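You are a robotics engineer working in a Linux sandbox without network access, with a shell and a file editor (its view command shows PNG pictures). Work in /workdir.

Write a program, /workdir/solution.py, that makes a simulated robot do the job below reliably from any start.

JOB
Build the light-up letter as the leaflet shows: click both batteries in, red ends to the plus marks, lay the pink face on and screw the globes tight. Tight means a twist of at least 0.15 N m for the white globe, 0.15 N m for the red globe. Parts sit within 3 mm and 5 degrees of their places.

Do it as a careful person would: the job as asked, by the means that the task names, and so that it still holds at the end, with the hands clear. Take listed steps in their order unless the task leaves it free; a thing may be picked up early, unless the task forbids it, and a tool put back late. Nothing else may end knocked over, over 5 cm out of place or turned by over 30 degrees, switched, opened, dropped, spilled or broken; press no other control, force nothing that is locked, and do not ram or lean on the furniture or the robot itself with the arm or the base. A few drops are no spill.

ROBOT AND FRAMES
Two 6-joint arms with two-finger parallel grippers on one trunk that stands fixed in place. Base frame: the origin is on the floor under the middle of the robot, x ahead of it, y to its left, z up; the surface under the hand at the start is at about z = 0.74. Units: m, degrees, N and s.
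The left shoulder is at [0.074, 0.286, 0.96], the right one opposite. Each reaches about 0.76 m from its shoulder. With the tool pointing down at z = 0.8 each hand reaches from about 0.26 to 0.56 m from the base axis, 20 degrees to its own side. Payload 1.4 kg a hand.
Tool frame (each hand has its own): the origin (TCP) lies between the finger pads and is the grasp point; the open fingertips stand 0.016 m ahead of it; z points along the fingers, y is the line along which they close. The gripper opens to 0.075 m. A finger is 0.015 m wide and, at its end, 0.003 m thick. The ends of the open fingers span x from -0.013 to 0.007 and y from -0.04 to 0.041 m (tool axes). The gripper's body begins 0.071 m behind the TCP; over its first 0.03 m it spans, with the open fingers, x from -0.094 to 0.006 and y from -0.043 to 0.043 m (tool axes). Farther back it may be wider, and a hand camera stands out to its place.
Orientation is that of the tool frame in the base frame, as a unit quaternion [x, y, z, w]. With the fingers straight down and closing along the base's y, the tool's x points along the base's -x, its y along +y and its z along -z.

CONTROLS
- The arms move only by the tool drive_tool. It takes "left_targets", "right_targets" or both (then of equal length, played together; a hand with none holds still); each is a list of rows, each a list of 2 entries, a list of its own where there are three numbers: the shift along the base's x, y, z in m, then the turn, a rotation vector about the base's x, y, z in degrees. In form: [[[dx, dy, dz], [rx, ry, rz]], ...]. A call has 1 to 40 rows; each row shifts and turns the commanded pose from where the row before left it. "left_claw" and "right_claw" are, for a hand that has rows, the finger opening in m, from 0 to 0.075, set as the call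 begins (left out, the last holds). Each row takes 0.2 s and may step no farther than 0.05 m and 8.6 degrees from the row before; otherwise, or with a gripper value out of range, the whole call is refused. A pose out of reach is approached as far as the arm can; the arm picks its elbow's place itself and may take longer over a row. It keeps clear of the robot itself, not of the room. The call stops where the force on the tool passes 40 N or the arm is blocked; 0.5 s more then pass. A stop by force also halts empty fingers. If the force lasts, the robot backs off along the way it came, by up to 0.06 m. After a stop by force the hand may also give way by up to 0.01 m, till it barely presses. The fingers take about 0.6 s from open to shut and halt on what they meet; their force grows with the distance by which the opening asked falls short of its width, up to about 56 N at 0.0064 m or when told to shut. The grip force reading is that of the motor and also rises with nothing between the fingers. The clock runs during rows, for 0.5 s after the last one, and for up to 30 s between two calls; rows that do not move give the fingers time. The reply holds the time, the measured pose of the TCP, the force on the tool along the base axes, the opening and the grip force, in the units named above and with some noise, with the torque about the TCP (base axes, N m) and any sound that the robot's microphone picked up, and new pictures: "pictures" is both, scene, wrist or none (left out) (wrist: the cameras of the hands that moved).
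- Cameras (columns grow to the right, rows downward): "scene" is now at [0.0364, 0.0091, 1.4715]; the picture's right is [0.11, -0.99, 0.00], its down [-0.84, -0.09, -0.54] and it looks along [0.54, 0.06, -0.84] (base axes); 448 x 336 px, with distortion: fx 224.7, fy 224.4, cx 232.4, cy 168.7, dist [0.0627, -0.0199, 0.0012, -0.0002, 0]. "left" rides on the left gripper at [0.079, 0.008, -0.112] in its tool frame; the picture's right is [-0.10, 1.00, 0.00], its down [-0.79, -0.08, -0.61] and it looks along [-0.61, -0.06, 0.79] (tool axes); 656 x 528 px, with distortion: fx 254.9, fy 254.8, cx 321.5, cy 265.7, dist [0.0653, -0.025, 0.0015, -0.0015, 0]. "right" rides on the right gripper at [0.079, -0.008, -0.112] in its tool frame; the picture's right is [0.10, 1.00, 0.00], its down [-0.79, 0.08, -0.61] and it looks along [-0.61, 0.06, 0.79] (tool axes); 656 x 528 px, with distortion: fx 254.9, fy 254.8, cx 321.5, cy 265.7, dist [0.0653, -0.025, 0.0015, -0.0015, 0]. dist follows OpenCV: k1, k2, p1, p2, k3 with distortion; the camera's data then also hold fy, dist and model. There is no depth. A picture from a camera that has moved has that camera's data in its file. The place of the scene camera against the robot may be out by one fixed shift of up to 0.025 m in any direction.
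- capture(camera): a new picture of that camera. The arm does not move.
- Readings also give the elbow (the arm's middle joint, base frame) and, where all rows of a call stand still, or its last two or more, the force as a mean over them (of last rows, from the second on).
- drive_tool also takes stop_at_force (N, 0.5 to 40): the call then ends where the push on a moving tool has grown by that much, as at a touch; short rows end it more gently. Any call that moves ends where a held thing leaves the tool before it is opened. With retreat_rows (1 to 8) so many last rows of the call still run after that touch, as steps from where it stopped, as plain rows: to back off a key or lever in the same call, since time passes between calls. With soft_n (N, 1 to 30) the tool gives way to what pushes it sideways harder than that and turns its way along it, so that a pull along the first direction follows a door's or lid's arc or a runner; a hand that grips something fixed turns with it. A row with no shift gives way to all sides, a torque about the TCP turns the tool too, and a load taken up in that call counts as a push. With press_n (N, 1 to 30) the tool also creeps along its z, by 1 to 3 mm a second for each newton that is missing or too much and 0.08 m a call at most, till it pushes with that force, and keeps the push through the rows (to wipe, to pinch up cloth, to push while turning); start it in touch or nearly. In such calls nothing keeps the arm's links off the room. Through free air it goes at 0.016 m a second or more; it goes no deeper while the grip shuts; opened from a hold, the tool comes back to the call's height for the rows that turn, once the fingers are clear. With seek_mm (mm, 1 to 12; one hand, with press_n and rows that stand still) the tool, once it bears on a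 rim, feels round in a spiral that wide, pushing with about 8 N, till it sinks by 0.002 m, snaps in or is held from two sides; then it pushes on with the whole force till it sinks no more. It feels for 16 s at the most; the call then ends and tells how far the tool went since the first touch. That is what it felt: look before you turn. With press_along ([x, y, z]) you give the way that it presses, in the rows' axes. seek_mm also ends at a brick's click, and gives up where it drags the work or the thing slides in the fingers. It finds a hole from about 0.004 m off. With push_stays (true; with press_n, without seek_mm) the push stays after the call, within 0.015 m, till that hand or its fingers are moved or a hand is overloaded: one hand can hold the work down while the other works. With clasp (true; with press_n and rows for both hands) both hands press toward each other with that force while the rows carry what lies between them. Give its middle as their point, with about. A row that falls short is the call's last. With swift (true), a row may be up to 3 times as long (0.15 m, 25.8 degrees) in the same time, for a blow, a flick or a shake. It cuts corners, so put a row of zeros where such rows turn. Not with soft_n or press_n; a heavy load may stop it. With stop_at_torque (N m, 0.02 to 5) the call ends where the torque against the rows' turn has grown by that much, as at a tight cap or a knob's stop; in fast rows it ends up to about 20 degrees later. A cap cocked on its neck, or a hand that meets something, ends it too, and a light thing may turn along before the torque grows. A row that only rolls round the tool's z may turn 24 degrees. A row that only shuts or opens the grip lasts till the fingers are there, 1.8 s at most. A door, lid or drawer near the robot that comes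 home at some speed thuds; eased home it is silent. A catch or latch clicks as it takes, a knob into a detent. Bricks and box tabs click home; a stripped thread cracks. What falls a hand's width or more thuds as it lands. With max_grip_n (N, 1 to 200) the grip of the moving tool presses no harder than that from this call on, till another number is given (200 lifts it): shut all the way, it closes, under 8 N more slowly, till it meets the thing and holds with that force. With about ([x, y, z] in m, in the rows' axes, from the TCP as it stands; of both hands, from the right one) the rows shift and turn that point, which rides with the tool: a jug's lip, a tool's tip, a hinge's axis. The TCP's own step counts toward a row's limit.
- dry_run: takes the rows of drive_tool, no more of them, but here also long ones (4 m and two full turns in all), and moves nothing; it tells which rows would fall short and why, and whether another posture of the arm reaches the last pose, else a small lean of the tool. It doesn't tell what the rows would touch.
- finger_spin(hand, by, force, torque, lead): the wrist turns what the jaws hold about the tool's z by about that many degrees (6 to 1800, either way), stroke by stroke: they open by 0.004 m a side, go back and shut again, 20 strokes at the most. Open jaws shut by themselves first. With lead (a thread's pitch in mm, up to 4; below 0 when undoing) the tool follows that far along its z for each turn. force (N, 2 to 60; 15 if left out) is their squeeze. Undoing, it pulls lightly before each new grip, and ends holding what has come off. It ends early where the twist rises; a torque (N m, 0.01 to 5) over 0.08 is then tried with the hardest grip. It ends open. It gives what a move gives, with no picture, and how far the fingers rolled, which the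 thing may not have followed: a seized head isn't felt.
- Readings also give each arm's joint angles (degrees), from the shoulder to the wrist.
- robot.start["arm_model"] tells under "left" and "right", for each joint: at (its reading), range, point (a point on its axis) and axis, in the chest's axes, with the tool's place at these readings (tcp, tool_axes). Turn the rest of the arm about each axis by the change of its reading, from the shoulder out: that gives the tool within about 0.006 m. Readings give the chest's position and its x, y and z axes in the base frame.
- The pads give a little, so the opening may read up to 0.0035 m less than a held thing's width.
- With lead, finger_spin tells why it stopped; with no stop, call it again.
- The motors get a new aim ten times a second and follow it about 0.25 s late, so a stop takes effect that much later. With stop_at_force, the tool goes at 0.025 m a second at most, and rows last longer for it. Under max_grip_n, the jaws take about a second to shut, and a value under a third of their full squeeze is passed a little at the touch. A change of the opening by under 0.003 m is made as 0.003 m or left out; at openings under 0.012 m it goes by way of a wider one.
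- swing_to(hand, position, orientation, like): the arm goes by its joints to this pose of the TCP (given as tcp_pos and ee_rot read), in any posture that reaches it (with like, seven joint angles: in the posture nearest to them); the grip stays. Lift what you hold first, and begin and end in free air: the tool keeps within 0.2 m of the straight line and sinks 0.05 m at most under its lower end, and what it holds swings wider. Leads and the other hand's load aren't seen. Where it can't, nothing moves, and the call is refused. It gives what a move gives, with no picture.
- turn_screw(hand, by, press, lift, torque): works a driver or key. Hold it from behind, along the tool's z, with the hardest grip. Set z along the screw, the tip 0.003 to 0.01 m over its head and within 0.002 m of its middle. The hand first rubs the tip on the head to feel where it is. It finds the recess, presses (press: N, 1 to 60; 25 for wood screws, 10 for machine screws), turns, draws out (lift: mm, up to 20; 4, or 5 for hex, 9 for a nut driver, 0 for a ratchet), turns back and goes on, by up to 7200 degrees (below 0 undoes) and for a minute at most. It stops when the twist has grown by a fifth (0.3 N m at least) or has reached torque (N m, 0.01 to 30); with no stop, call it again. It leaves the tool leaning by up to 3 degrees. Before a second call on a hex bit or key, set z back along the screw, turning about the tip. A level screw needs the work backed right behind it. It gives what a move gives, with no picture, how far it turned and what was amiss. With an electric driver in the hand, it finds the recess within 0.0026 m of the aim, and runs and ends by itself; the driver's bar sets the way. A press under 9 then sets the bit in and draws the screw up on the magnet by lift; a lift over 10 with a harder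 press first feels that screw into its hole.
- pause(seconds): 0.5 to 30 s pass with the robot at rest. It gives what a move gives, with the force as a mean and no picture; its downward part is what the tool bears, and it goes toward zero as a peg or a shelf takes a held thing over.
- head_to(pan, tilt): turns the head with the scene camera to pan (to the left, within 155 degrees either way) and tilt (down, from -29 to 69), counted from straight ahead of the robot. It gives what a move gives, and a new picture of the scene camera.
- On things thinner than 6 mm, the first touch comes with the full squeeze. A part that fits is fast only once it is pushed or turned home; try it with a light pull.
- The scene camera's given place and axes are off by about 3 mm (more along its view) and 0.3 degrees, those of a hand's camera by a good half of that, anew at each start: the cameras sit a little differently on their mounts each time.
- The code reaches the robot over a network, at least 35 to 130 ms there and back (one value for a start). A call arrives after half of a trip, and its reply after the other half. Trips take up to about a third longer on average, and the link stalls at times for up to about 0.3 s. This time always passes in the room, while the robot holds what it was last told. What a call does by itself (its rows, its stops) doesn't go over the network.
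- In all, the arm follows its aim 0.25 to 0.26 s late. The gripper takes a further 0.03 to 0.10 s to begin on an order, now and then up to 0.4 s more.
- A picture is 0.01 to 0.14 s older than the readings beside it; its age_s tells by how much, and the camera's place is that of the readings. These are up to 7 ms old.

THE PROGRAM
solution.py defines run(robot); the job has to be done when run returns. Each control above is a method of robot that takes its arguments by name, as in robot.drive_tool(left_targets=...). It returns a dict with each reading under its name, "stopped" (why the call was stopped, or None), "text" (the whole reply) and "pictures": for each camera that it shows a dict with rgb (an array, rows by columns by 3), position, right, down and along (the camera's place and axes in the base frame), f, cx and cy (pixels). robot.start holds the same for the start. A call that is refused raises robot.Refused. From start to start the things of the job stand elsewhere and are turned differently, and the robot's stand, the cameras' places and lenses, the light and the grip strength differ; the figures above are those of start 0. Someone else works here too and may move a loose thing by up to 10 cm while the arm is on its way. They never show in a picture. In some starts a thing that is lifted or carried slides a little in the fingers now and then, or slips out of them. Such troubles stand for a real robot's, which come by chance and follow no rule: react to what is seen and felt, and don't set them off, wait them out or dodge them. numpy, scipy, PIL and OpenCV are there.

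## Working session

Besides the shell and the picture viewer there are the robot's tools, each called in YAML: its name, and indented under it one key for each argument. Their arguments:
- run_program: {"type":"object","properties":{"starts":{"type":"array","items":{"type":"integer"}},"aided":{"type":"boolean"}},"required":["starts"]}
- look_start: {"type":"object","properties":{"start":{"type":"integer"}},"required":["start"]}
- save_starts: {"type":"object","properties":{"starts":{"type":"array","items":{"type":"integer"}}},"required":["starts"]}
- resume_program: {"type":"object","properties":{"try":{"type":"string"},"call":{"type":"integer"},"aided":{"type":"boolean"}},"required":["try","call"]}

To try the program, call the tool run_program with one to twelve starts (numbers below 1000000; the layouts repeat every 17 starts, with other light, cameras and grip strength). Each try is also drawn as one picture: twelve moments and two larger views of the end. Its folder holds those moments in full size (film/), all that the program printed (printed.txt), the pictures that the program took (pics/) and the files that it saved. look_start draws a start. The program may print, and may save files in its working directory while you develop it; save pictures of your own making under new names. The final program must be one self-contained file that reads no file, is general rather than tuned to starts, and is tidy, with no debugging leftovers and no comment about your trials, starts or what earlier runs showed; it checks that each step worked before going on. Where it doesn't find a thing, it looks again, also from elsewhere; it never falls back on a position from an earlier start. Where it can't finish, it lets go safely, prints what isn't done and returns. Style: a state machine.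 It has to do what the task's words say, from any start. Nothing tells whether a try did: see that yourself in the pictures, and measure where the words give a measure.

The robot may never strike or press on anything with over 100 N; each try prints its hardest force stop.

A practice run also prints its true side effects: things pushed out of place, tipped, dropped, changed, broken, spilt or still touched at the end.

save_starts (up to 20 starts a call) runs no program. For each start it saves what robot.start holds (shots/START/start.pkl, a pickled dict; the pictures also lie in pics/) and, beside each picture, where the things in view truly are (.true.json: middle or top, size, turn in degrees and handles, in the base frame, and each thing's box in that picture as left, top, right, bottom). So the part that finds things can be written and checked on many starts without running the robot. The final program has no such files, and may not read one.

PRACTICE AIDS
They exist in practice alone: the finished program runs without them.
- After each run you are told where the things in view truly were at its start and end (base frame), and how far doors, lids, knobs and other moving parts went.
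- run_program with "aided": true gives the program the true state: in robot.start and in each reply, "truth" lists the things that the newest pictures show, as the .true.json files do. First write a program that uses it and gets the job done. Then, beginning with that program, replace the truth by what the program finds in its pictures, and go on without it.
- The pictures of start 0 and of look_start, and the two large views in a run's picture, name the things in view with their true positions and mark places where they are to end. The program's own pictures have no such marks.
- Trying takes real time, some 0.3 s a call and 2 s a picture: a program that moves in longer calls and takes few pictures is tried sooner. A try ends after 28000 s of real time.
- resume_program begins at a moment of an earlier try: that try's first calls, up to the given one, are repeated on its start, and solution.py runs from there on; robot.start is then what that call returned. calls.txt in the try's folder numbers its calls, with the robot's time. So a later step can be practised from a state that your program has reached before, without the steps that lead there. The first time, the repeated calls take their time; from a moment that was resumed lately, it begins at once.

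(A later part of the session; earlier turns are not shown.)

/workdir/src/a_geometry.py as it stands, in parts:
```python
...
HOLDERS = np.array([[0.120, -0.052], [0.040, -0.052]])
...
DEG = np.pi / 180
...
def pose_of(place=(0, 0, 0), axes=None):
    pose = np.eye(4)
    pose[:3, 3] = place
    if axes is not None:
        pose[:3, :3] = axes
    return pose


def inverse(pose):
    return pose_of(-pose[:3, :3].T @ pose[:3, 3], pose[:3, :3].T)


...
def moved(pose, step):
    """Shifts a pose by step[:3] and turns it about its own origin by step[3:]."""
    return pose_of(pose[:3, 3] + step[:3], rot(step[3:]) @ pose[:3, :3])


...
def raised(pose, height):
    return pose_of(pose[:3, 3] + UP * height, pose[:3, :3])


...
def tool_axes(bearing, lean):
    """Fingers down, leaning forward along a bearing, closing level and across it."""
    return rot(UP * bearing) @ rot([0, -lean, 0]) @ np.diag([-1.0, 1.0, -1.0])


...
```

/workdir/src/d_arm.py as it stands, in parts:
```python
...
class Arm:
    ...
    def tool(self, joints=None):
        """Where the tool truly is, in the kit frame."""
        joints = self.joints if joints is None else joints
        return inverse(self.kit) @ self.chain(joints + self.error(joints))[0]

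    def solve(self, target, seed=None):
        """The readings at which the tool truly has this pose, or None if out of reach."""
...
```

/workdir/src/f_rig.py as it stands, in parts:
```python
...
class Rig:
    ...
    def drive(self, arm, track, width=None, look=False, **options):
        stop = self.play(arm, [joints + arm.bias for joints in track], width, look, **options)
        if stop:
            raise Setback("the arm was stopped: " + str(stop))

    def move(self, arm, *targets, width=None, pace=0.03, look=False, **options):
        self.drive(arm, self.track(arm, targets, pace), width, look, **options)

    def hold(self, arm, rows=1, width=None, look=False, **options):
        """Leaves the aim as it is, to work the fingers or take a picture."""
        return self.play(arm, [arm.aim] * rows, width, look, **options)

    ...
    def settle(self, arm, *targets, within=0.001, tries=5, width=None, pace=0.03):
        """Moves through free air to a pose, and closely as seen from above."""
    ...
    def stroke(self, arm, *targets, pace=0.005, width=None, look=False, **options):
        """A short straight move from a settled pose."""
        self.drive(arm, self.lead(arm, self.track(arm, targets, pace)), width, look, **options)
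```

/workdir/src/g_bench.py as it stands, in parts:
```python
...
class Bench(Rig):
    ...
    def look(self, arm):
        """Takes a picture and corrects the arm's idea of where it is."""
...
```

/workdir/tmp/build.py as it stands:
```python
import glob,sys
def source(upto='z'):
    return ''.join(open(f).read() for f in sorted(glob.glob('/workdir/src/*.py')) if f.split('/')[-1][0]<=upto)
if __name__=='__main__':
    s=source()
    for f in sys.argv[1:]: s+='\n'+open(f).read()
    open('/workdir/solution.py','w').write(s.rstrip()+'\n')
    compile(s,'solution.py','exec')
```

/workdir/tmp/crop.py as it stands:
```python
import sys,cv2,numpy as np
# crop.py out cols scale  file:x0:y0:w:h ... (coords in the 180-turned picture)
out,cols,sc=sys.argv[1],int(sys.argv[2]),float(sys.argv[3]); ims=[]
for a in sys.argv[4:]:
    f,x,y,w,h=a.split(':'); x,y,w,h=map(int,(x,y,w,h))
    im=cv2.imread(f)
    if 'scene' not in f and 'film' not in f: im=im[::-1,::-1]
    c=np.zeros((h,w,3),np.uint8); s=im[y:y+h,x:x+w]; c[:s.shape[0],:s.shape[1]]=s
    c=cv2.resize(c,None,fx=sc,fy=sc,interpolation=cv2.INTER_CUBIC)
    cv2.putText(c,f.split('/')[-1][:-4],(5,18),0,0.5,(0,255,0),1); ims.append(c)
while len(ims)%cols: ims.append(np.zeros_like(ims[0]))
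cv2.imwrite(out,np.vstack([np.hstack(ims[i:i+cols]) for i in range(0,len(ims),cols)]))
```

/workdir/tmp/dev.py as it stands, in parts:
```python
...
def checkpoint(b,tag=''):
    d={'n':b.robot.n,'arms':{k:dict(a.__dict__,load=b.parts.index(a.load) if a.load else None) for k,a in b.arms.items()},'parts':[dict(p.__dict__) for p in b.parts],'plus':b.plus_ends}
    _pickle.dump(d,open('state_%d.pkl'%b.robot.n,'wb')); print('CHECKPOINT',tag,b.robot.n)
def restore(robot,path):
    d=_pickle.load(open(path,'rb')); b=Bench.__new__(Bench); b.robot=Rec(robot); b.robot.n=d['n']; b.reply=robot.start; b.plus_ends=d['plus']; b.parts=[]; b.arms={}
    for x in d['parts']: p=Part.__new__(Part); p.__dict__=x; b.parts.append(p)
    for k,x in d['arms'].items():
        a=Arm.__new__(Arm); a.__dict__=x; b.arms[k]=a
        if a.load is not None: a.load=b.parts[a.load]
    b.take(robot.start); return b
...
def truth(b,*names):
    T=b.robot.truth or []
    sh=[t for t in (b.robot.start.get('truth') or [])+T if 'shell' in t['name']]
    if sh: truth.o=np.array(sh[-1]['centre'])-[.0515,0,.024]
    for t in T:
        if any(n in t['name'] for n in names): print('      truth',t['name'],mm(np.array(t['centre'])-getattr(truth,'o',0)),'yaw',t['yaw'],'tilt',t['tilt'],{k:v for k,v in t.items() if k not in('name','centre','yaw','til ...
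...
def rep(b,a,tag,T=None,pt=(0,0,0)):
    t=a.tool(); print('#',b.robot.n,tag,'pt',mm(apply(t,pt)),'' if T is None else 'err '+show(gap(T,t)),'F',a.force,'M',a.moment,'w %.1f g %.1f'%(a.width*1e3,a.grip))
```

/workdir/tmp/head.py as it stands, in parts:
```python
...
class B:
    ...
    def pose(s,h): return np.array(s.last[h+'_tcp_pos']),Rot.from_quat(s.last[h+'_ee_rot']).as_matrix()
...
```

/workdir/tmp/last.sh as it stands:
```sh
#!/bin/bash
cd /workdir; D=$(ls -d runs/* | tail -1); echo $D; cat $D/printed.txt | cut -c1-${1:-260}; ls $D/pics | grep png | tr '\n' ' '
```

View /workdir/tmp/a.png

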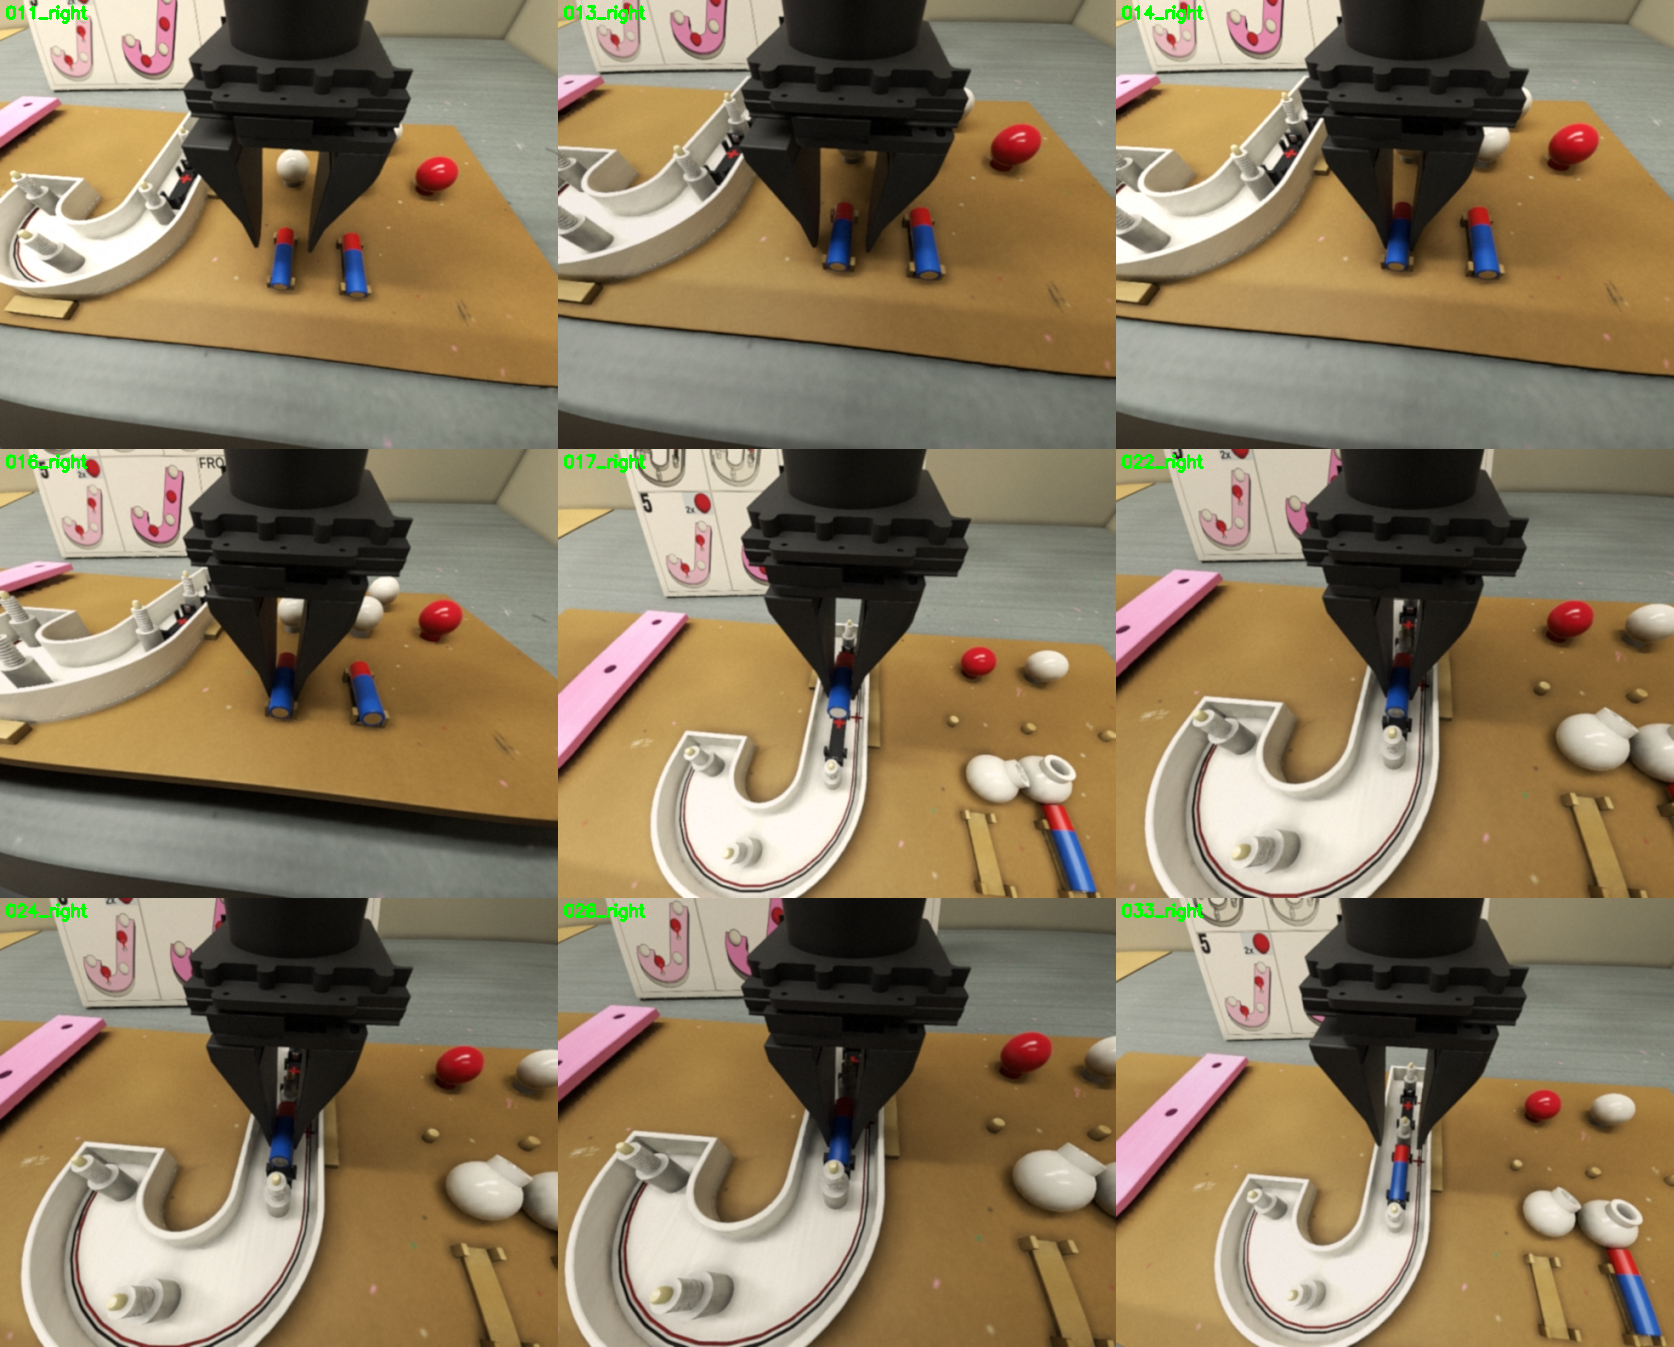

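View /workdir/runs/011_start11/film.png

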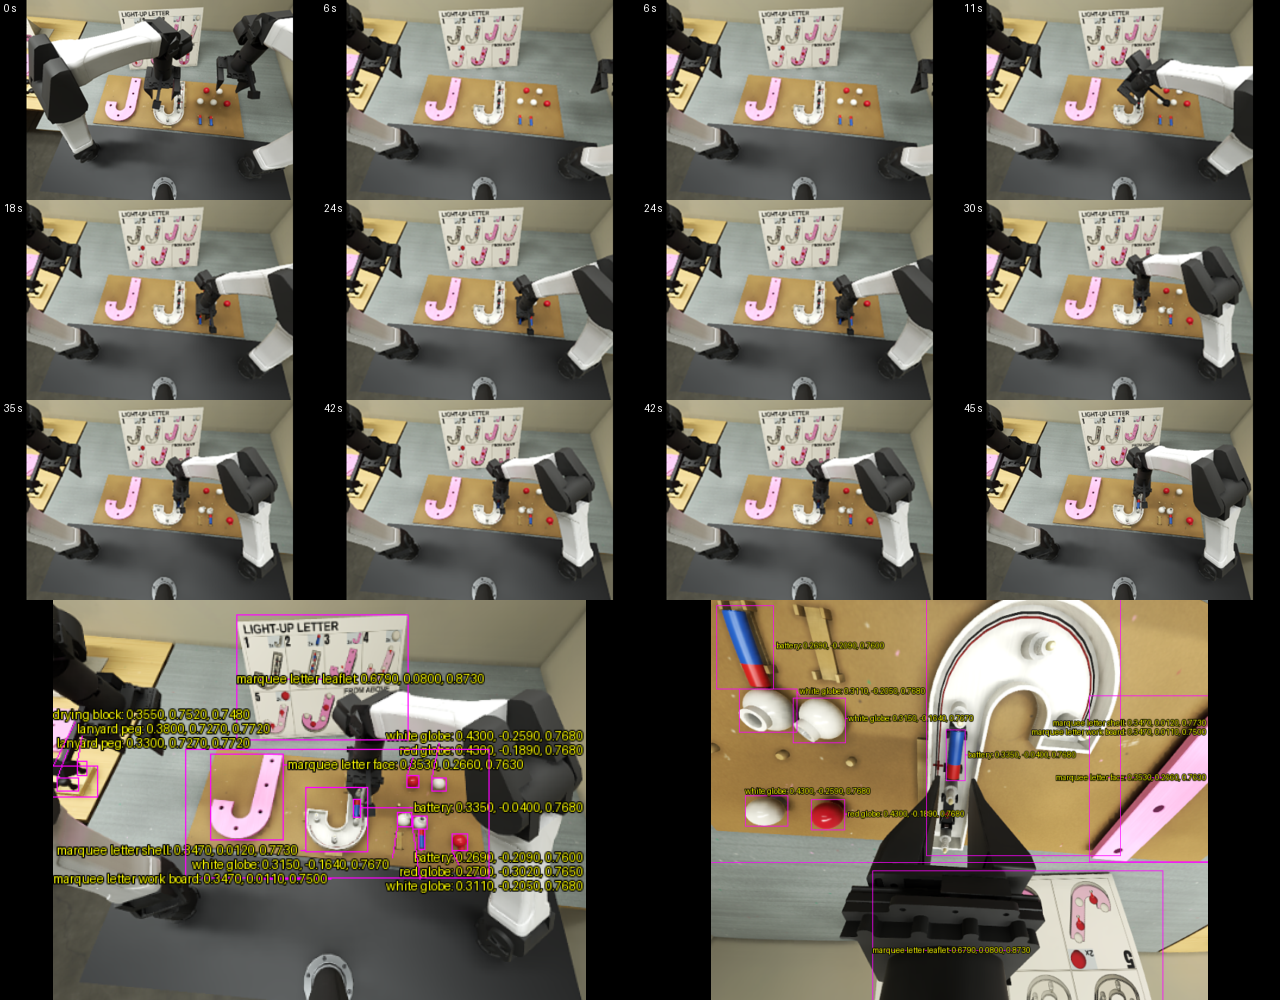

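```bash
cd /workdir && cat > tmp/x4.py <<'EOF'
def main(robot):
    b=restore(robot,'/workdir/runs/007_start11/state_5.pkl'); a=b.arms['right']
    R=tool_axes(0,0*DEG); off=np.array([-.002,0,.0115])
    def at(p): return pose_of(np.array(p)-R@off,R)
    for k in (1,0):
        cell=b.parts[2-k]
        G=at(cell.pose[:3,3])
        b.move(a,raised(G,.07),width=.034,look=True); b.look(a)
        b.settle(a,raised(G,.012)); rep(b,a,'hover',raised(G,.012)); b.look(a)
        b.stroke(a,G,look=True); rep(b,a,'down',G,off)
        b.hold(a,4,width=0,look=True); rep(b,a,'shut',G,off); truth(b,'batt')
        cell.in_hand=inverse(a.tool())@cell.pose; a.load=cell
        b.move(a,raised(G,.02),look=True); rep(b,a,'lift',None,off); truth(b,'batt'); b.look(a)
        S=at(np.r_[HOLDERS[k],.0135])
        b.move(a,raised(G,.07),raised(S,.07),look=True); b.look(a); rep(b,a,'over',None,off); truth(b,'batt')
        b.settle(a,raised(S,.022)); b.look(a); rep(b,a,'hover',raised(S,.022),off); truth(b,'batt')
        checkpoint(b)
        for d in ([0,0,6],[0,0,0],[0,0,-5],[-5,0,-5],[5,0,-5],[0,0,-10],[-5,0,-10],[5,0,-10],[0,0,-15],[0,0,-20],[0,0,-25]):
            b.drive(a,[a.solve(moved(S,np.r_[np.array(d)/1e3,0,0,0]))]*2,look=True); rep(b,a,'press %s'%d,S,off); truth(b,'batt')
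        b.drive(a,[a.solve(raised(S,-.003))]*2); b.hold(a,3,width=.024,look=True); rep(b,a,'open',S,off); truth(b,'batt')
        a.load=None; cell.in_hand=None; cell.seat=k; cell.pose=pose_of(np.r_[HOLDERS[k],.0135])
        b.move(a,raised(S,.07),look=True); truth(b,'batt')
    checkpoint(b)
EOF
python3 tmp/build.py tmp/dev.py tmp/x4.py
```

```text
(no output)
```

resume_program:
  try: "007_start11"
  call: 5
  aided: true

```text
start 11: the program ran to its end; ended at 80 s after 49 calls; force stops 0; side effects: none; picture: runs/012_start11/film.png
truly, at the start (base frame, m): marquee letter face middle [0.346, 0.265, 0.763], turned 0.0 degrees; battery middle [0.262, -0.155, 0.76], turned 0.0 degrees; battery middle [0.262, -0.21, 0.76], turned 0.0 degrees; white globe middle [0.362, -0.155, 0.768], turned -90.0 degrees; red globe middle [0.362, -0.295, 0.768], turned -90.0 degrees; white globe middle [0.362, -0.225, 0.768], turned -90.0 degrees; red globe middle [0.432, -0.19, 0.768], turned -90.0 degrees; white globe middle [0.432, -0.26, 0.768], turned -90.0 degrees; marquee letter shell middle [0.346, 0.01, 0.773], turned 0.0 degrees; marquee letter work board middle [0.347, 0.01, 0.75], turned -90.0 degrees; marquee letter leaflet middle [0.679, 0.08, 0.873], turned -80.0 degrees
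truly, at the end (base frame, m): marquee letter face middle [0.346, 0.265, 0.763], turned 0.0 degrees; battery middle [0.336, -0.041, 0.768], turned 0.0 degrees; battery middle [0.416, -0.041, 0.764], turned 0.0 degrees; white globe middle [0.362, -0.155, 0.768], turned -90.0 degrees; red globe middle [0.362, -0.295, 0.768], turned -90.0 degrees; white globe middle [0.362, -0.225, 0.768], turned -90.0 degrees; red globe middle [0.432, -0.19, 0.768], turned -90.0 degrees; white globe middle [0.432, -0.26, 0.768], turned -90.0 degrees; marquee letter shell middle [0.347, 0.011, 0.773], turned 0.0 degrees; marquee letter work board middle [0.347, 0.01, 0.75], turned -90.0 degrees; marquee letter leaflet middle [0.679, 0.08, 0.873], turned -80.0 degrees; lanyard peg middle [0.33, 0.727, 0.772], turned -90.0 degrees; lanyard peg middle [0.38, 0.727, 0.772], turned -90.0 degrees; drying block middle [0.355, 0.752, 0.748], turned -90.0 degrees
 tilt 2 {}
# 44 press [-5, 0, -5] pt [120.8 -50.2  18.4] err [0.6 1.6 4.9] mm [ 0.5 -0.8  0.1] deg F [5.1 3.6 3.9] M [-0.02  0.05 -0.03] w 13.1 g 51.3
      truth battery [ 40.5 -52.   19. ] yaw 0.0 tilt 8 {}
      truth battery [120.5 -52.   20. ] yaw 0.0 tilt 2 {}
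# 45 press [5, 0, -5] pt [121.9 -51.9  17.8] err [1.9 0.2 4.3] mm [-0.1  0.2  0.1] deg F [-3.3 -0.1  1.8] M [-0.01 -0.13 -0.04] w 13.1 g 51.4
      truth battery [ 40.5 -52.   19. ] yaw 0.0 tilt 8 {}
      truth battery [120.5 -52.   20. ] yaw 0.0 tilt 2 {}
# 46 press [0, 0, -10] pt [121.  -51.1  17.6] err [1.  0.8 4.1] mm [ 0.1 -0.2  0.2] deg F [2.3 0.9 5.6] M [-0.01  0.    0.01] w 13.1 g 51.2
      truth battery [ 40.5 -52.   19. ] yaw 0.0 tilt 8 {}
      truth battery [120.5 -52.   19. ] yaw 0.0 tilt 2 {}
# 47 press [-5, 0, -10] pt [120.2 -50.1  17.1] err [-0.   1.8  3.6] mm [ 0.6 -0.9  0.3] deg F [2.3 1.4 4.3] M [-0.03  0.03  0.02] w 13.1 g 51.0
      truth battery [ 40.5 -52.   19. ] yaw 0.0 tilt 8 {}
      truth battery [120.5 -52.   19. ] yaw 0.0 tilt 2 {}
# 48 press [5, 0, -10] pt [121.6 -51.9  16.7] err [1.6 0.1 3.2] mm [-0.1  0.2  0.1] deg F [-3.2 -2.2  3.9] M [-0.05 -0.11 -0.02] w 13.1 g 50.8
      truth battery [ 40.5 -52.   19. ] yaw 0.0 tilt 8 {}
      truth battery [120.5 -52.   19. ] yaw 0.0 tilt 2 {}
   [call 49 t=74.4] None ['heard: snap']
# 49 press [0, 0, -15] pt [120.5 -50.4  14.1] err [0.5 1.6 0.5] mm [ 0.2 -0.3  0.3] deg F [3.8 2.5 4.4] M [-0.04  0.05  0.02] w 13.1 g 51.0
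      truth battery [ 40.5 -52.   19. ] yaw 0.0 tilt 8 {}
      truth battery [120.5 -52.   16. ] yaw 0.0 tilt 2 {}
# 50 press [0, 0, -20] pt [120.9 -51.3  12.7] err [ 0.9  0.7 -0.8] mm [ 0.2 -0.3  0.2] deg F [-0.2  0.1  6.6] M [-0.06 -0.03 -0.01] w 13.1 g 51.1
      truth battery [ 40.5 -52.   19. ] yaw 0.0 tilt 8 {}
      truth battery [120.5 -52.   15. ] yaw 0.0 tilt 2 {}
# 51 press [0, 0, -25] pt [120.7 -51.   12.5] err [ 0.7  0.9 -1. ] mm [ 0.2 -0.3  0.2] deg F [0.  0.7 8.3] M [-0.07  0.    0.02] w 13.1 g 51.0
      truth battery [ 40.5 -52.   19. ] yaw 0.0 tilt 8 {}
      truth battery [120.5 -52.   15. ] yaw 0.0 tilt 2 {}
# 53 open pt [118.4 -52.1  12.1] err [-1.6 -0.2 -1.4] mm [ 0.2 -0.1  0.2] deg F [ 0.77  0.43 -0.27] M [-0.03  0.    0.02] w 24.1 g 0.1
      truth battery [ 40.5 -52.   19. ] yaw 0.0 tilt 8 {}
      truth battery [120.5 -52.   15. ] yaw 0.0 tilt 2 {}
      truth battery [ 40.5 -52.   19. ] yaw 0.0 tilt 8 {}
      truth battery [120.5 -52.   15. ] yaw 0.0 tilt 2 {}
CHECKPOINT  54
```

```bash
/workdir/tmp/last.sh | grep -v -e '-220. '
```

```text
runs/012_start11
   look call 6 inliers 286 share 0.97 [-0.2  1.1  0.5] mm [ 0.1 -0.1 -0. ] deg
# 7 hover pt [ -34.8 -164.7   34.4] err [ 0.2  0.3 -0.1] mm [-0.1  0.1  0.1] deg F [-0.4  0.  -1.2] M [-0.01 -0.02  0.  ] w 33.8 g 0.1
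   look call 8 inliers 189 share 0.94 [-0.2 -0.3  0.3] mm [-0.1  0.1 -0.1] deg
# 9 down pt [ -33.5 -165.5   10.1] err [-0.5 -0.5 -0.9] mm [-0.2  0.1 -0.1] deg F [-3.1 -1.9  2.3] M [-0.03  0.05  0.01] w 33.8 g 0.0
# 10 shut pt [ -34.  -165.1   10.4] err [-1.  -0.1 -0.6] mm [-0.2  0.1  0. ] deg F [ 0.37 -0.02  0.31] M [-0.02 -0.01  0.02] w 13.1 g 51.0
      truth battery [ -32.5 -166.    11. ] yaw 0.0 tilt 2 {}
# 11 lift pt [ -33.6 -166.    29.2]  F [-0.9 -0.5 -1.9] M [ 0.04 -0.1  -0.03] w 13.1 g 51.1
      truth battery [ -31.5 -165.    30. ] yaw 0.0 tilt 2 {}
   look call 11 inliers 211 share 0.95 [ 0.1  0.4 -0.2] mm [ 0.1 -0.   0. ] deg
   look call 12 inliers 189 share 1.00 [ 1.7 -0.5  0.9] mm [ 0.2 -0.2 -0.3] deg
# 12 over pt [ 43.3 -55.   86. ]  F [-4.4 -4.3 -0.9] M [ 0.04 -0.07  0.02] w 13.1 g 51.1
      truth battery [ 45.5 -55.   87. ] yaw 0.0 tilt 1 {}
   look call 15 inliers 180 share 0.97 [-0.5 -0.1  0.1] mm [-0.1  0.1  0.1] deg
# 15 hover pt [ 38.6 -52.2  35. ] err [-1.4 -0.2 -0.5] mm [0.1 0.2 0.1] deg F [-0.1 -0.5 -0.6] M [ 0.01 -0.02  0.01] w 13.1 g 51.2
      truth battery [ 40.5 -52.   36. ] yaw 0.0 tilt 1 {}
CHECKPOINT  15
# 16 press [0, 0, 6] pt [ 40.8 -49.9  24.2] err [ 0.7  2.1 10.7] mm [ 0.2 -0.   0.1] deg F [ 0.1 -1.   2.8] M [ 0.06 -0.1  -0.01] w 13.1 g 51.3
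      truth battery [ 42.5 -50.   25. ] yaw 0.0 tilt 2 {}
# 17 press [0, 0, 0] pt [ 41.  -50.1  23.9] err [ 1.1  1.8 10.4] mm [0.2 0.  0.1] deg F [-1.1 -1.7  4.8] M [ 0.02 -0.15 -0.04] w 13.1 g 51.0
      truth battery [ 42.5 -50.   25. ] yaw 0.0 tilt 2 {}
# 18 press [0, 0, -5] pt [ 41.2 -50.1  23.7] err [ 1.2  1.8 10.2] mm [ 0.2 -0.   0.1] deg F [-1.1 -0.5  6.9] M [-0.03 -0.2   0.  ] w 13.1 g 51.3
      truth battery [ 42.5 -50.   25. ] yaw 0.0 tilt 2 {}
# 19 press [-5, 0, -5] pt [ 39.4 -49.1  21.6] err [-0.6  2.8  8.1] mm [ 0.5 -0.4  0. ] deg F [ 1.7 -0.3  5.6] M [-0.02 -0.11  0.06] w 13.1 g 50.8
      truth battery [ 42.5 -50.   23. ] yaw 0.0 tilt 7 {}
# 20 press [5, 0, -5] pt [ 41.4 -50.9  21.7] err [1.4 1.1 8.2] mm [0.1 0.3 0.3] deg F [-3.  -1.   5.6] M [-0.03 -0.19  0.03] w 13.1 g 50.7
      truth battery [ 42.5 -51.   23. ] yaw 0.0 tilt 6 {}
# 21 press [0, 0, -10] pt [ 40.7 -50.4  21. ] err [0.8 1.6 7.5] mm [0.2 0.2 0.3] deg F [-0.3  1.1  7.9] M [ 0.02 -0.09  0.04] w 13.1 g 50.8
      truth battery [ 42.5 -51.   23. ] yaw 0.0 tilt 8 {}
# 22 press [-5, 0, -10] pt [ 39.4 -49.8  20.6] err [-0.7  2.1  7.1] mm [ 0.7 -0.4  0.5] deg F [0.7 0.6 8. ] M [ 0.05 -0.14  0.09] w 13.1 g 50.4
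      truth battery [ 41.5 -51.   22. ] yaw 0.0 tilt 9 {}
# 23 press [5, 0, -10] pt [ 40.3 -51.6  17.5] err [0.4 0.3 4. ] mm [0.1 0.7 0.4] deg F [-3.1 -1.6  5.1] M [-0.03 -0.1  -0.01] w 13.1 g 50.9
      truth battery [ 40.5 -53.   19. ] yaw 0.0 tilt 9 {}
      truth battery [ -33.5 -221.    11. ] yaw 0.0 tilt 0 {}
# 24 press [0, 0, -15] pt [ 39.5 -50.7  17.4] err [-0.3  1.3  3.9] mm [0.1 0.6 0.5] deg F [ 1.5 -0.2  9. ] M [-0.03 -0.02 -0.01] w 13.1 g 51.1
      truth battery [ 40.5 -53.   19. ] yaw 0.0 tilt 9 {}
      truth battery [ -33.5 -221.    11. ] yaw 0.0 tilt 0 {}
# 25 press [0, 0, -20] pt [ 39.5 -50.8  17. ] err [-0.3  1.2  3.5] mm [0.  0.7 0.5] deg F [ 0.8 -0.1 11.2] M [-0.06  0.02  0.02] w 13.1 g 50.8
      truth battery [ 40.5 -53.   19. ] yaw 0.0 tilt 9 {}
      truth battery [ -33.5 -221.    11. ] yaw 0.0 tilt 0 {}
# 26 press [0, 0, -25] pt [ 39.5 -50.8  16.1] err [-0.4  1.1  2.6] mm [0.2 0.7 0.4] deg F [-2.7 -3.8 12.4] M [ 0.03 -0.01  0.  ] w 13.1 g 51.2
      truth battery [ 40.5 -52.   19. ] yaw 0.0 tilt 8 {}
      truth battery [ -33.5 -221.    11. ] yaw 0.0 tilt 0 {}
# 28 open pt [ 40.  -51.9  14.2] err [0.1 0.  0.7] mm [0.2 0.4 0.1] deg F [0.59 0.3  0.74] M [-0.05  0.02 -0.03] w 24.1 g 0.1
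      truth battery [ 40.5 -52.   19. ] yaw 0.0 tilt 8 {}
      truth battery [ -33.5 -221.    11. ] yaw 0.0 tilt 0 {}
      truth battery [ 40.5 -52.   19. ] yaw 0.0 tilt 8 {}
      truth battery [ -33.5 -221.    11. ] yaw 0.0 tilt 0 {}
   look call 30 inliers 256 share 0.93 [-0.8  0.5  0.2] mm [ 0.1  0.1 -0. ] deg
# 31 hover pt [ -35.1 -220.4   34.2] err [-0.1 -0.4 -0.3] mm [-0.2  0.   0.2] deg F [ 1.4 -0.1 -1.1] M [ 0.   -0.03 -0.01] w 34.2 g 0.1
   look call 32 inliers 148 share 0.94 [ 0.1 -0.5  0.2] mm [-0.1  0.  -0. ] deg
# 33 down pt [ -32.7 -219.5   10.6] err [ 0.3  0.5 -0.4] mm [-0.2 -0.3  0.2] deg F [-1.4 -1.1  1.9] M [-0.03  0.05  0.03] w 34.2 g 0.1
# 34 shut pt [ -33.6 -219.4    9.9] err [-0.6  0.6 -1.1] mm [0.1 0.1 0.1] deg F [-0.09 -0.47  1.11] M [-0.03 -0.03  0.03] w 13.1 g 50.9
      truth battery [ 40.5 -52.   19. ] yaw 0.0 tilt 8 {}
      truth battery [ -33.5 -221.    11. ] yaw 0.0 tilt 2 {}
# 35 lift pt [ -35.  -220.2   29. ]  F [ 1.   0.7 -3.3] M [ 0.05 -0.04  0.02] w 13.1 g 51.0
      truth battery [ 40.5 -52.   19. ] yaw 0.0 tilt 8 {}
      truth battery [ -34.5 -221.    30. ] yaw 0.0 tilt 2 {}
   look call 35 inliers 155 share 0.90 [ 0.4 -0.  -0.3] mm [ 0.1 -0.1 -0.1] deg
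   look call 36 inliers 132 share 0.99 [ 1.1 -1.5  0.6] mm [ 0.  -0.1 -0.2] deg
# 36 over pt [121.7 -53.2  85.6]  F [2.9 1.6 0.4] M [-0.02  0.01  0.01] w 13.1 g 50.8
      truth battery [ 40.5 -52.   19. ] yaw 0.0 tilt 8 {}
      truth battery [121.5 -54.   87. ] yaw 0.0 tilt 2 {}
   look call 40 inliers 112 share 0.91 [-0.2  0.6  0.3] mm [ 0.  -0.   0.1] deg
# 40 hover pt [120.2 -51.   35.6] err [0.2 1.  0.1] mm [ 0.1 -0.   0. ] deg F [ 0.6  0.1 -0.1] M [-0.01  0.   -0.02] w 13.1 g 51.3
      truth battery [ 40.5 -52.   19. ] yaw 0.0 tilt 8 {}
      truth battery [119.5 -51.   37. ] yaw 0.0 tilt 2 {}
CHECKPOINT  40
# 41 press [0, 0, 6] pt [121.7 -50.5  25.7] err [ 1.6  1.4 12.2] mm [ 0.4 -0.4 -0. ] deg F [0.4 0.4 0.6] M [-0.03  0.03  0.01] w 13.1 g 51.4
      truth battery [ 40.5 -52.   19. ] yaw 0.0 tilt 8 {}
      truth battery [120.5 -51.   27. ] yaw 0.0 tilt 2 {}
# 42 press [0, 0, 0] pt [121.5 -51.   19.6] err [1.5 1.  6.1] mm [ 0.3 -0.2  0. ] deg F [-1.3 -0.6  2.6] M [ 0.09 -0.07  0.01] w 13.1 g 51.1
      truth battery [ 40.5 -52.   19. ] yaw 0.0 tilt 8 {}
      truth battery [120.5 -51.   21. ] yaw 0.0 tilt 2 {}
# 43 press [0, 0, -5] pt [121.5 -50.8  19.2] err [1.5 1.1 5.7] mm [ 0.3 -0.2  0. ] deg F [ 0.1 -0.5  1.8] M [ 0.02  0.04 -0.04] w 13.1 g 51.5
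      truth battery [ 40.5 -52.   19. ] yaw 0.0 tilt 8 {}
      truth battery [120.5 -51.   21. ] yaw 0.0 tilt 2 {}
# 44 press [-5, 0, -5] pt [120.8 -50.2  18.4] err [0.6 1.6 4.9] mm [ 0.5 -0.8  0.1] deg F [5.1 3.6 3.9] M [-0.02  0.05 -0.03] w 13.1 g 51.3
      truth battery [ 40.5 -52.   19. ] yaw 0.0 tilt 8 {}
      truth battery [120.5 -52.   20. ] yaw 0.0 tilt 2 {}
# 45 press [5, 0, -5] pt [121.9 -51.9  17.8] err [1.9 0.2 4.3] mm [-0.1  0.2  0.1] deg F [-3.3 -0.1  1.8] M [-0.01 -0.13 -0.04] w 13.1 g 51.4
      truth battery [ 40.5 -52.   19. ] yaw 0.0 tilt 8 {}
      truth battery [120.5 -52.   20. ] yaw 0.0 tilt 2 {}
# 46 press [0, 0, -10] pt [121.  -51.1  17.6] err [1.  0.8 4.1] mm [ 0.1 -0.2  0.2] deg F [2.3 0.9 5.6] M [-0.01  0.    0.01] w 13.1 g 51.2
      truth battery [ 40.5 -52.   19. ] yaw 0.0 tilt 8 {}
      truth battery [120.5 -52.   19. ] yaw 0.0 tilt 2 {}
# 47 press [-5, 0, -10] pt [120.2 -50.1  17.1] err [-0.   1.8  3.6] mm [ 0.6 -0.9  0.3] deg F [2.3 1.4 4.3] M [-0.03  0.03  0.02] w 13.1 g 51.0
      truth battery [ 40.5 -52.   19. ] yaw 0.0 tilt 8 {}
      truth battery [120.5 -52.   19. ] yaw 0.0 tilt 2 {}
# 48 press [5, 0, -10] pt [121.6 -51.9  16.7] err [1.6 0.1 3.2] mm [-0.1  0.2  0.1] deg F [-3.2 -2.2  3.9] M [-0.05 -0.11 -0.02] w 13.1 g 50.8
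      truth battery [ 40.5 -52.   19. ] yaw 0.0 tilt 8 {}
      truth battery [120.5 -52.   19. ] yaw 0.0 tilt 2 {}
   [call 49 t=74.4] None ['heard: snap']
# 49 press [0, 0, -15] pt [120.5 -50.4  14.1] err [0.5 1.6 0.5] mm [ 0.2 -0.3  0.3] deg F [3.8 2.5 4.4] M [-0.04  0.05  0.02] w 13.1 g 51.0
      truth battery [ 40.5 -52.   19. ] yaw 0.0 tilt 8 {}
      truth battery [120.5 -52.   16. ] yaw 0.0 tilt 2 {}
# 50 press [0, 0, -20] pt [120.9 -51.3  12.7] err [ 0.9  0.7 -0.8] mm [ 0.2 -0.3  0.2] deg F [-0.2  0.1  6.6] M [-0.06 -0.03 -0.01] w 13.1 g 51.1
      truth battery [ 40.5 -52.   19. ] yaw 0.0 tilt 8 {}
      truth battery [120.5 -52.   15. ] yaw 0.0 tilt 2 {}
# 51 press [0, 0, -25] pt [120.7 -51.   12.5] err [ 0.7  0.9 -1. ] mm [ 0.2 -0.3  0.2] deg F [0.  0.7 8.3] M [-0.07  0.    0.02] w 13.1 g 51.0
      truth battery [ 40.5 -52.   19. ] yaw 0.0 tilt 8 {}
      truth battery [120.5 -52.   15. ] yaw 0.0 tilt 2 {}
# 53 open pt [118.4 -52.1  12.1] err [-1.6 -0.2 -1.4] mm [ 0.2 -0.1  0.2] deg F [ 0.77  0.43 -0.27] M [-0.03  0.    0.02] w 24.1 g 0.1
      truth battery [ 40.5 -52.   19. ] yaw 0.0 tilt 8 {}
      truth battery [120.5 -52.   15. ] yaw 0.0 tilt 2 {}
      truth battery [ 40.5 -52.   19. ] yaw 0.0 tilt 8 {}
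      truth battery [120.5 -52.   15. ] yaw 0.0 tilt 2 {}
CHECKPOINT  54
007_right.png 008_right.png 011_right.png 012_right.png 013_right.png 014_right.png 015_right.png 020_right.png 021_right.png 022_right.png 023_right.png 024_right.png 025_right.png 027_right.png 028_right.png 029_right.png 030_right.png 031_right.png 033_right.png 035_right.png 036_right.png 037_right.png 040_right.png 041_right.png 042_right.png 044_right.png 045_right.png 050_right.png 051_right.png 053_right.png 054_right.png 055_right.png 056_right.png 057_right.png 059_right.png 060_right.png 061_right.png 062_right.png 063_right.png 066_right.png 067_right.png 
```

```bash
cd /workdir && cat > tmp/x6.py <<'EOF'
def main(robot):
    b=restore(robot,'/workdir/runs/012_start11/state_54.pkl'); a=b.arms['right']
    b.move(a,pose_of([.08,-.03,.13],tool_axes(80*DEG,20*DEG)),width=.075)
    for p,le in(([.06,.0,.08],10),([.06,-.02,.075],25),([.1,-.0,.08],10)):
        b.move(a,pose_of(p,tool_axes(90*DEG,le*DEG)),look=True); b.look(a)
    checkpoint(b)
EOF
python3 tmp/build.py tmp/dev.py tmp/x6.py
```

```text
(no output)
```

resume_program:
  try: "012_start11"
  call: 54

```text
start 11: the program ran to its end; ended at 87 s after 4 calls; force stops 0; side effects: none; picture: runs/013_start11/film.png
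truly, at the start (base frame, m): marquee letter face middle [0.346, 0.265, 0.763], turned 0.0 degrees; battery middle [0.262, -0.155, 0.76], turned 0.0 degrees; battery middle [0.262, -0.21, 0.76], turned 0.0 degrees; white globe middle [0.362, -0.155, 0.768], turned -90.0 degrees; red globe middle [0.362, -0.295, 0.768], turned -90.0 degrees; white globe middle [0.362, -0.225, 0.768], turned -90.0 degrees; red globe middle [0.432, -0.19, 0.768], turned -90.0 degrees; white globe middle [0.432, -0.26, 0.768], turned -90.0 degrees; marquee letter shell middle [0.346, 0.01, 0.773], turned 0.0 degrees; marquee letter work board middle [0.347, 0.01, 0.75], turned -90.0 degrees; marquee letter leaflet middle [0.679, 0.08, 0.873], turned -80.0 degrees
truly, at the end (base frame, m): marquee letter face middle [0.346, 0.265, 0.763], turned 0.0 degrees; battery middle [0.336, -0.041, 0.768], turned 0.0 degrees; battery middle [0.416, -0.041, 0.764], turned 0.0 degrees; white globe middle [0.362, -0.155, 0.768], turned -90.0 degrees; red globe middle [0.362, -0.295, 0.768], turned -90.0 degrees; white globe middle [0.362, -0.225, 0.768], turned -90.0 degrees; red globe middle [0.432, -0.19, 0.768], turned -90.0 degrees; white globe middle [0.432, -0.26, 0.768], turned -90.0 degrees; marquee letter shell middle [0.347, 0.011, 0.773], turned 0.0 degrees; marquee letter work board middle [0.347, 0.01, 0.75], turned -90.0 degrees; marquee letter leaflet middle [0.679, 0.08, 0.873], turned -80.0 degrees; lanyard peg middle [0.33, 0.727, 0.772], turned -90.0 degrees; lanyard peg middle [0.38, 0.727, 0.772], turned -90.0 degrees; drying block middle [0.355, 0.752, 0.748], turned -90.0 degrees
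   look call 56 inliers 315 share 0.97 [-1.  -1.3 -0.5] mm [-0.2  0.3 -0.3] deg
   look call 57 inliers 317 share 0.95 [-0.8 -0.  -0.1] mm [-0.2  0.1  0.3] deg
   look call 58 inliers 317 share 0.97 [-0.1 -1.5  0. ] mm [-0.   0.1 -0.3] deg
CHECKPOINT  58
```

```bash
/workdir/tmp/last.sh; cd /workdir; D=$(ls -d runs/* | tail -1); python3 tmp/crop.py tmp/a.png 1 3 $(for f in $D/pics/*right.png; do echo $f:80:330:500:198; done | tail -3)
```

```text
runs/013_start11
   look call 56 inliers 315 share 0.97 [-1.  -1.3 -0.5] mm [-0.2  0.3 -0.3] deg
   look call 57 inliers 317 share 0.95 [-0.8 -0.  -0.1] mm [-0.2  0.1  0.3] deg
   look call 58 inliers 317 share 0.97 [-0.1 -1.5  0. ] mm [-0.   0.1 -0.3] deg
CHECKPOINT  58
068_right.png 071_right.png 072_right.png 073_right.png 
```

View /workdir/tmp/a.png

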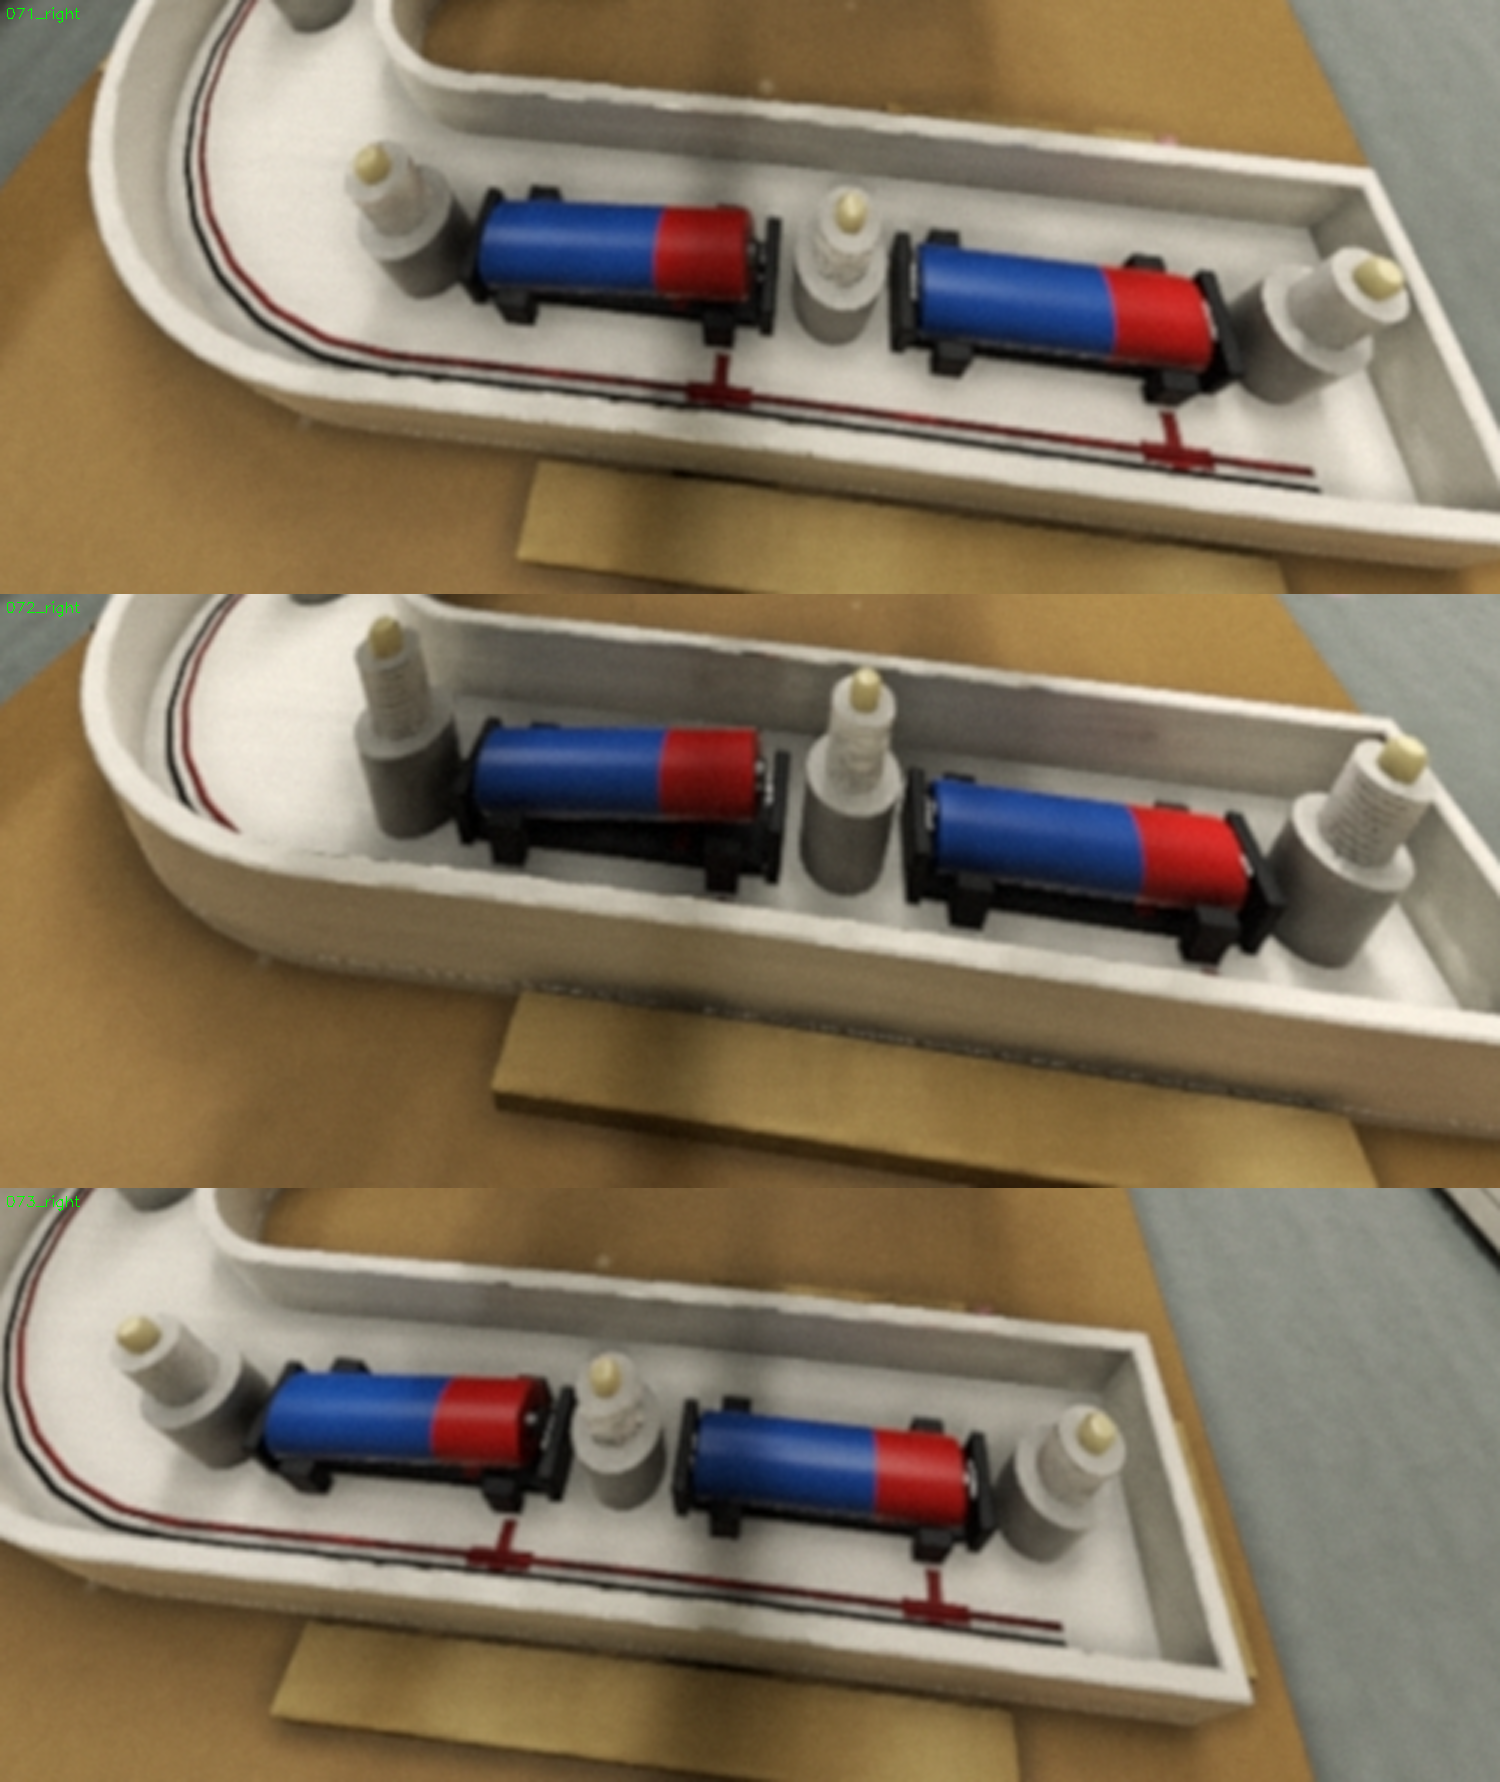

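```bash
cd /workdir && cat > tmp/x6.py <<'EOF'
def main(robot):
    b=restore(robot,'/workdir/runs/012_start11/state_54.pkl'); a=b.arms['right']
    R=tool_axes(0,10*DEG); off=np.array([0,0,.016])
    def at(p): return pose_of(np.array(p)-R@off,R)
    S=at([.047,-.052,.022])
    b.move(a,raised(S,.06),width=0,look=True); b.look(a)
    b.settle(a,raised(S,.016)); b.look(a); rep(b,a,'hover',raised(S,.016),off); truth(b,'batt')
    for d in (0,-5,-10,-15,-20,-25,-30,-35,-40):
        b.drive(a,[a.solve(raised(S,d/1e3))]*2,look=True); rep(b,a,'press %s'%d,S,off); truth(b,'batt')
    b.move(a,raised(S,.07),look=True); truth(b,'batt')
    checkpoint(b)
EOF
python3 tmp/build.py tmp/dev.py tmp/x6.py
```

```text
(no output)
```

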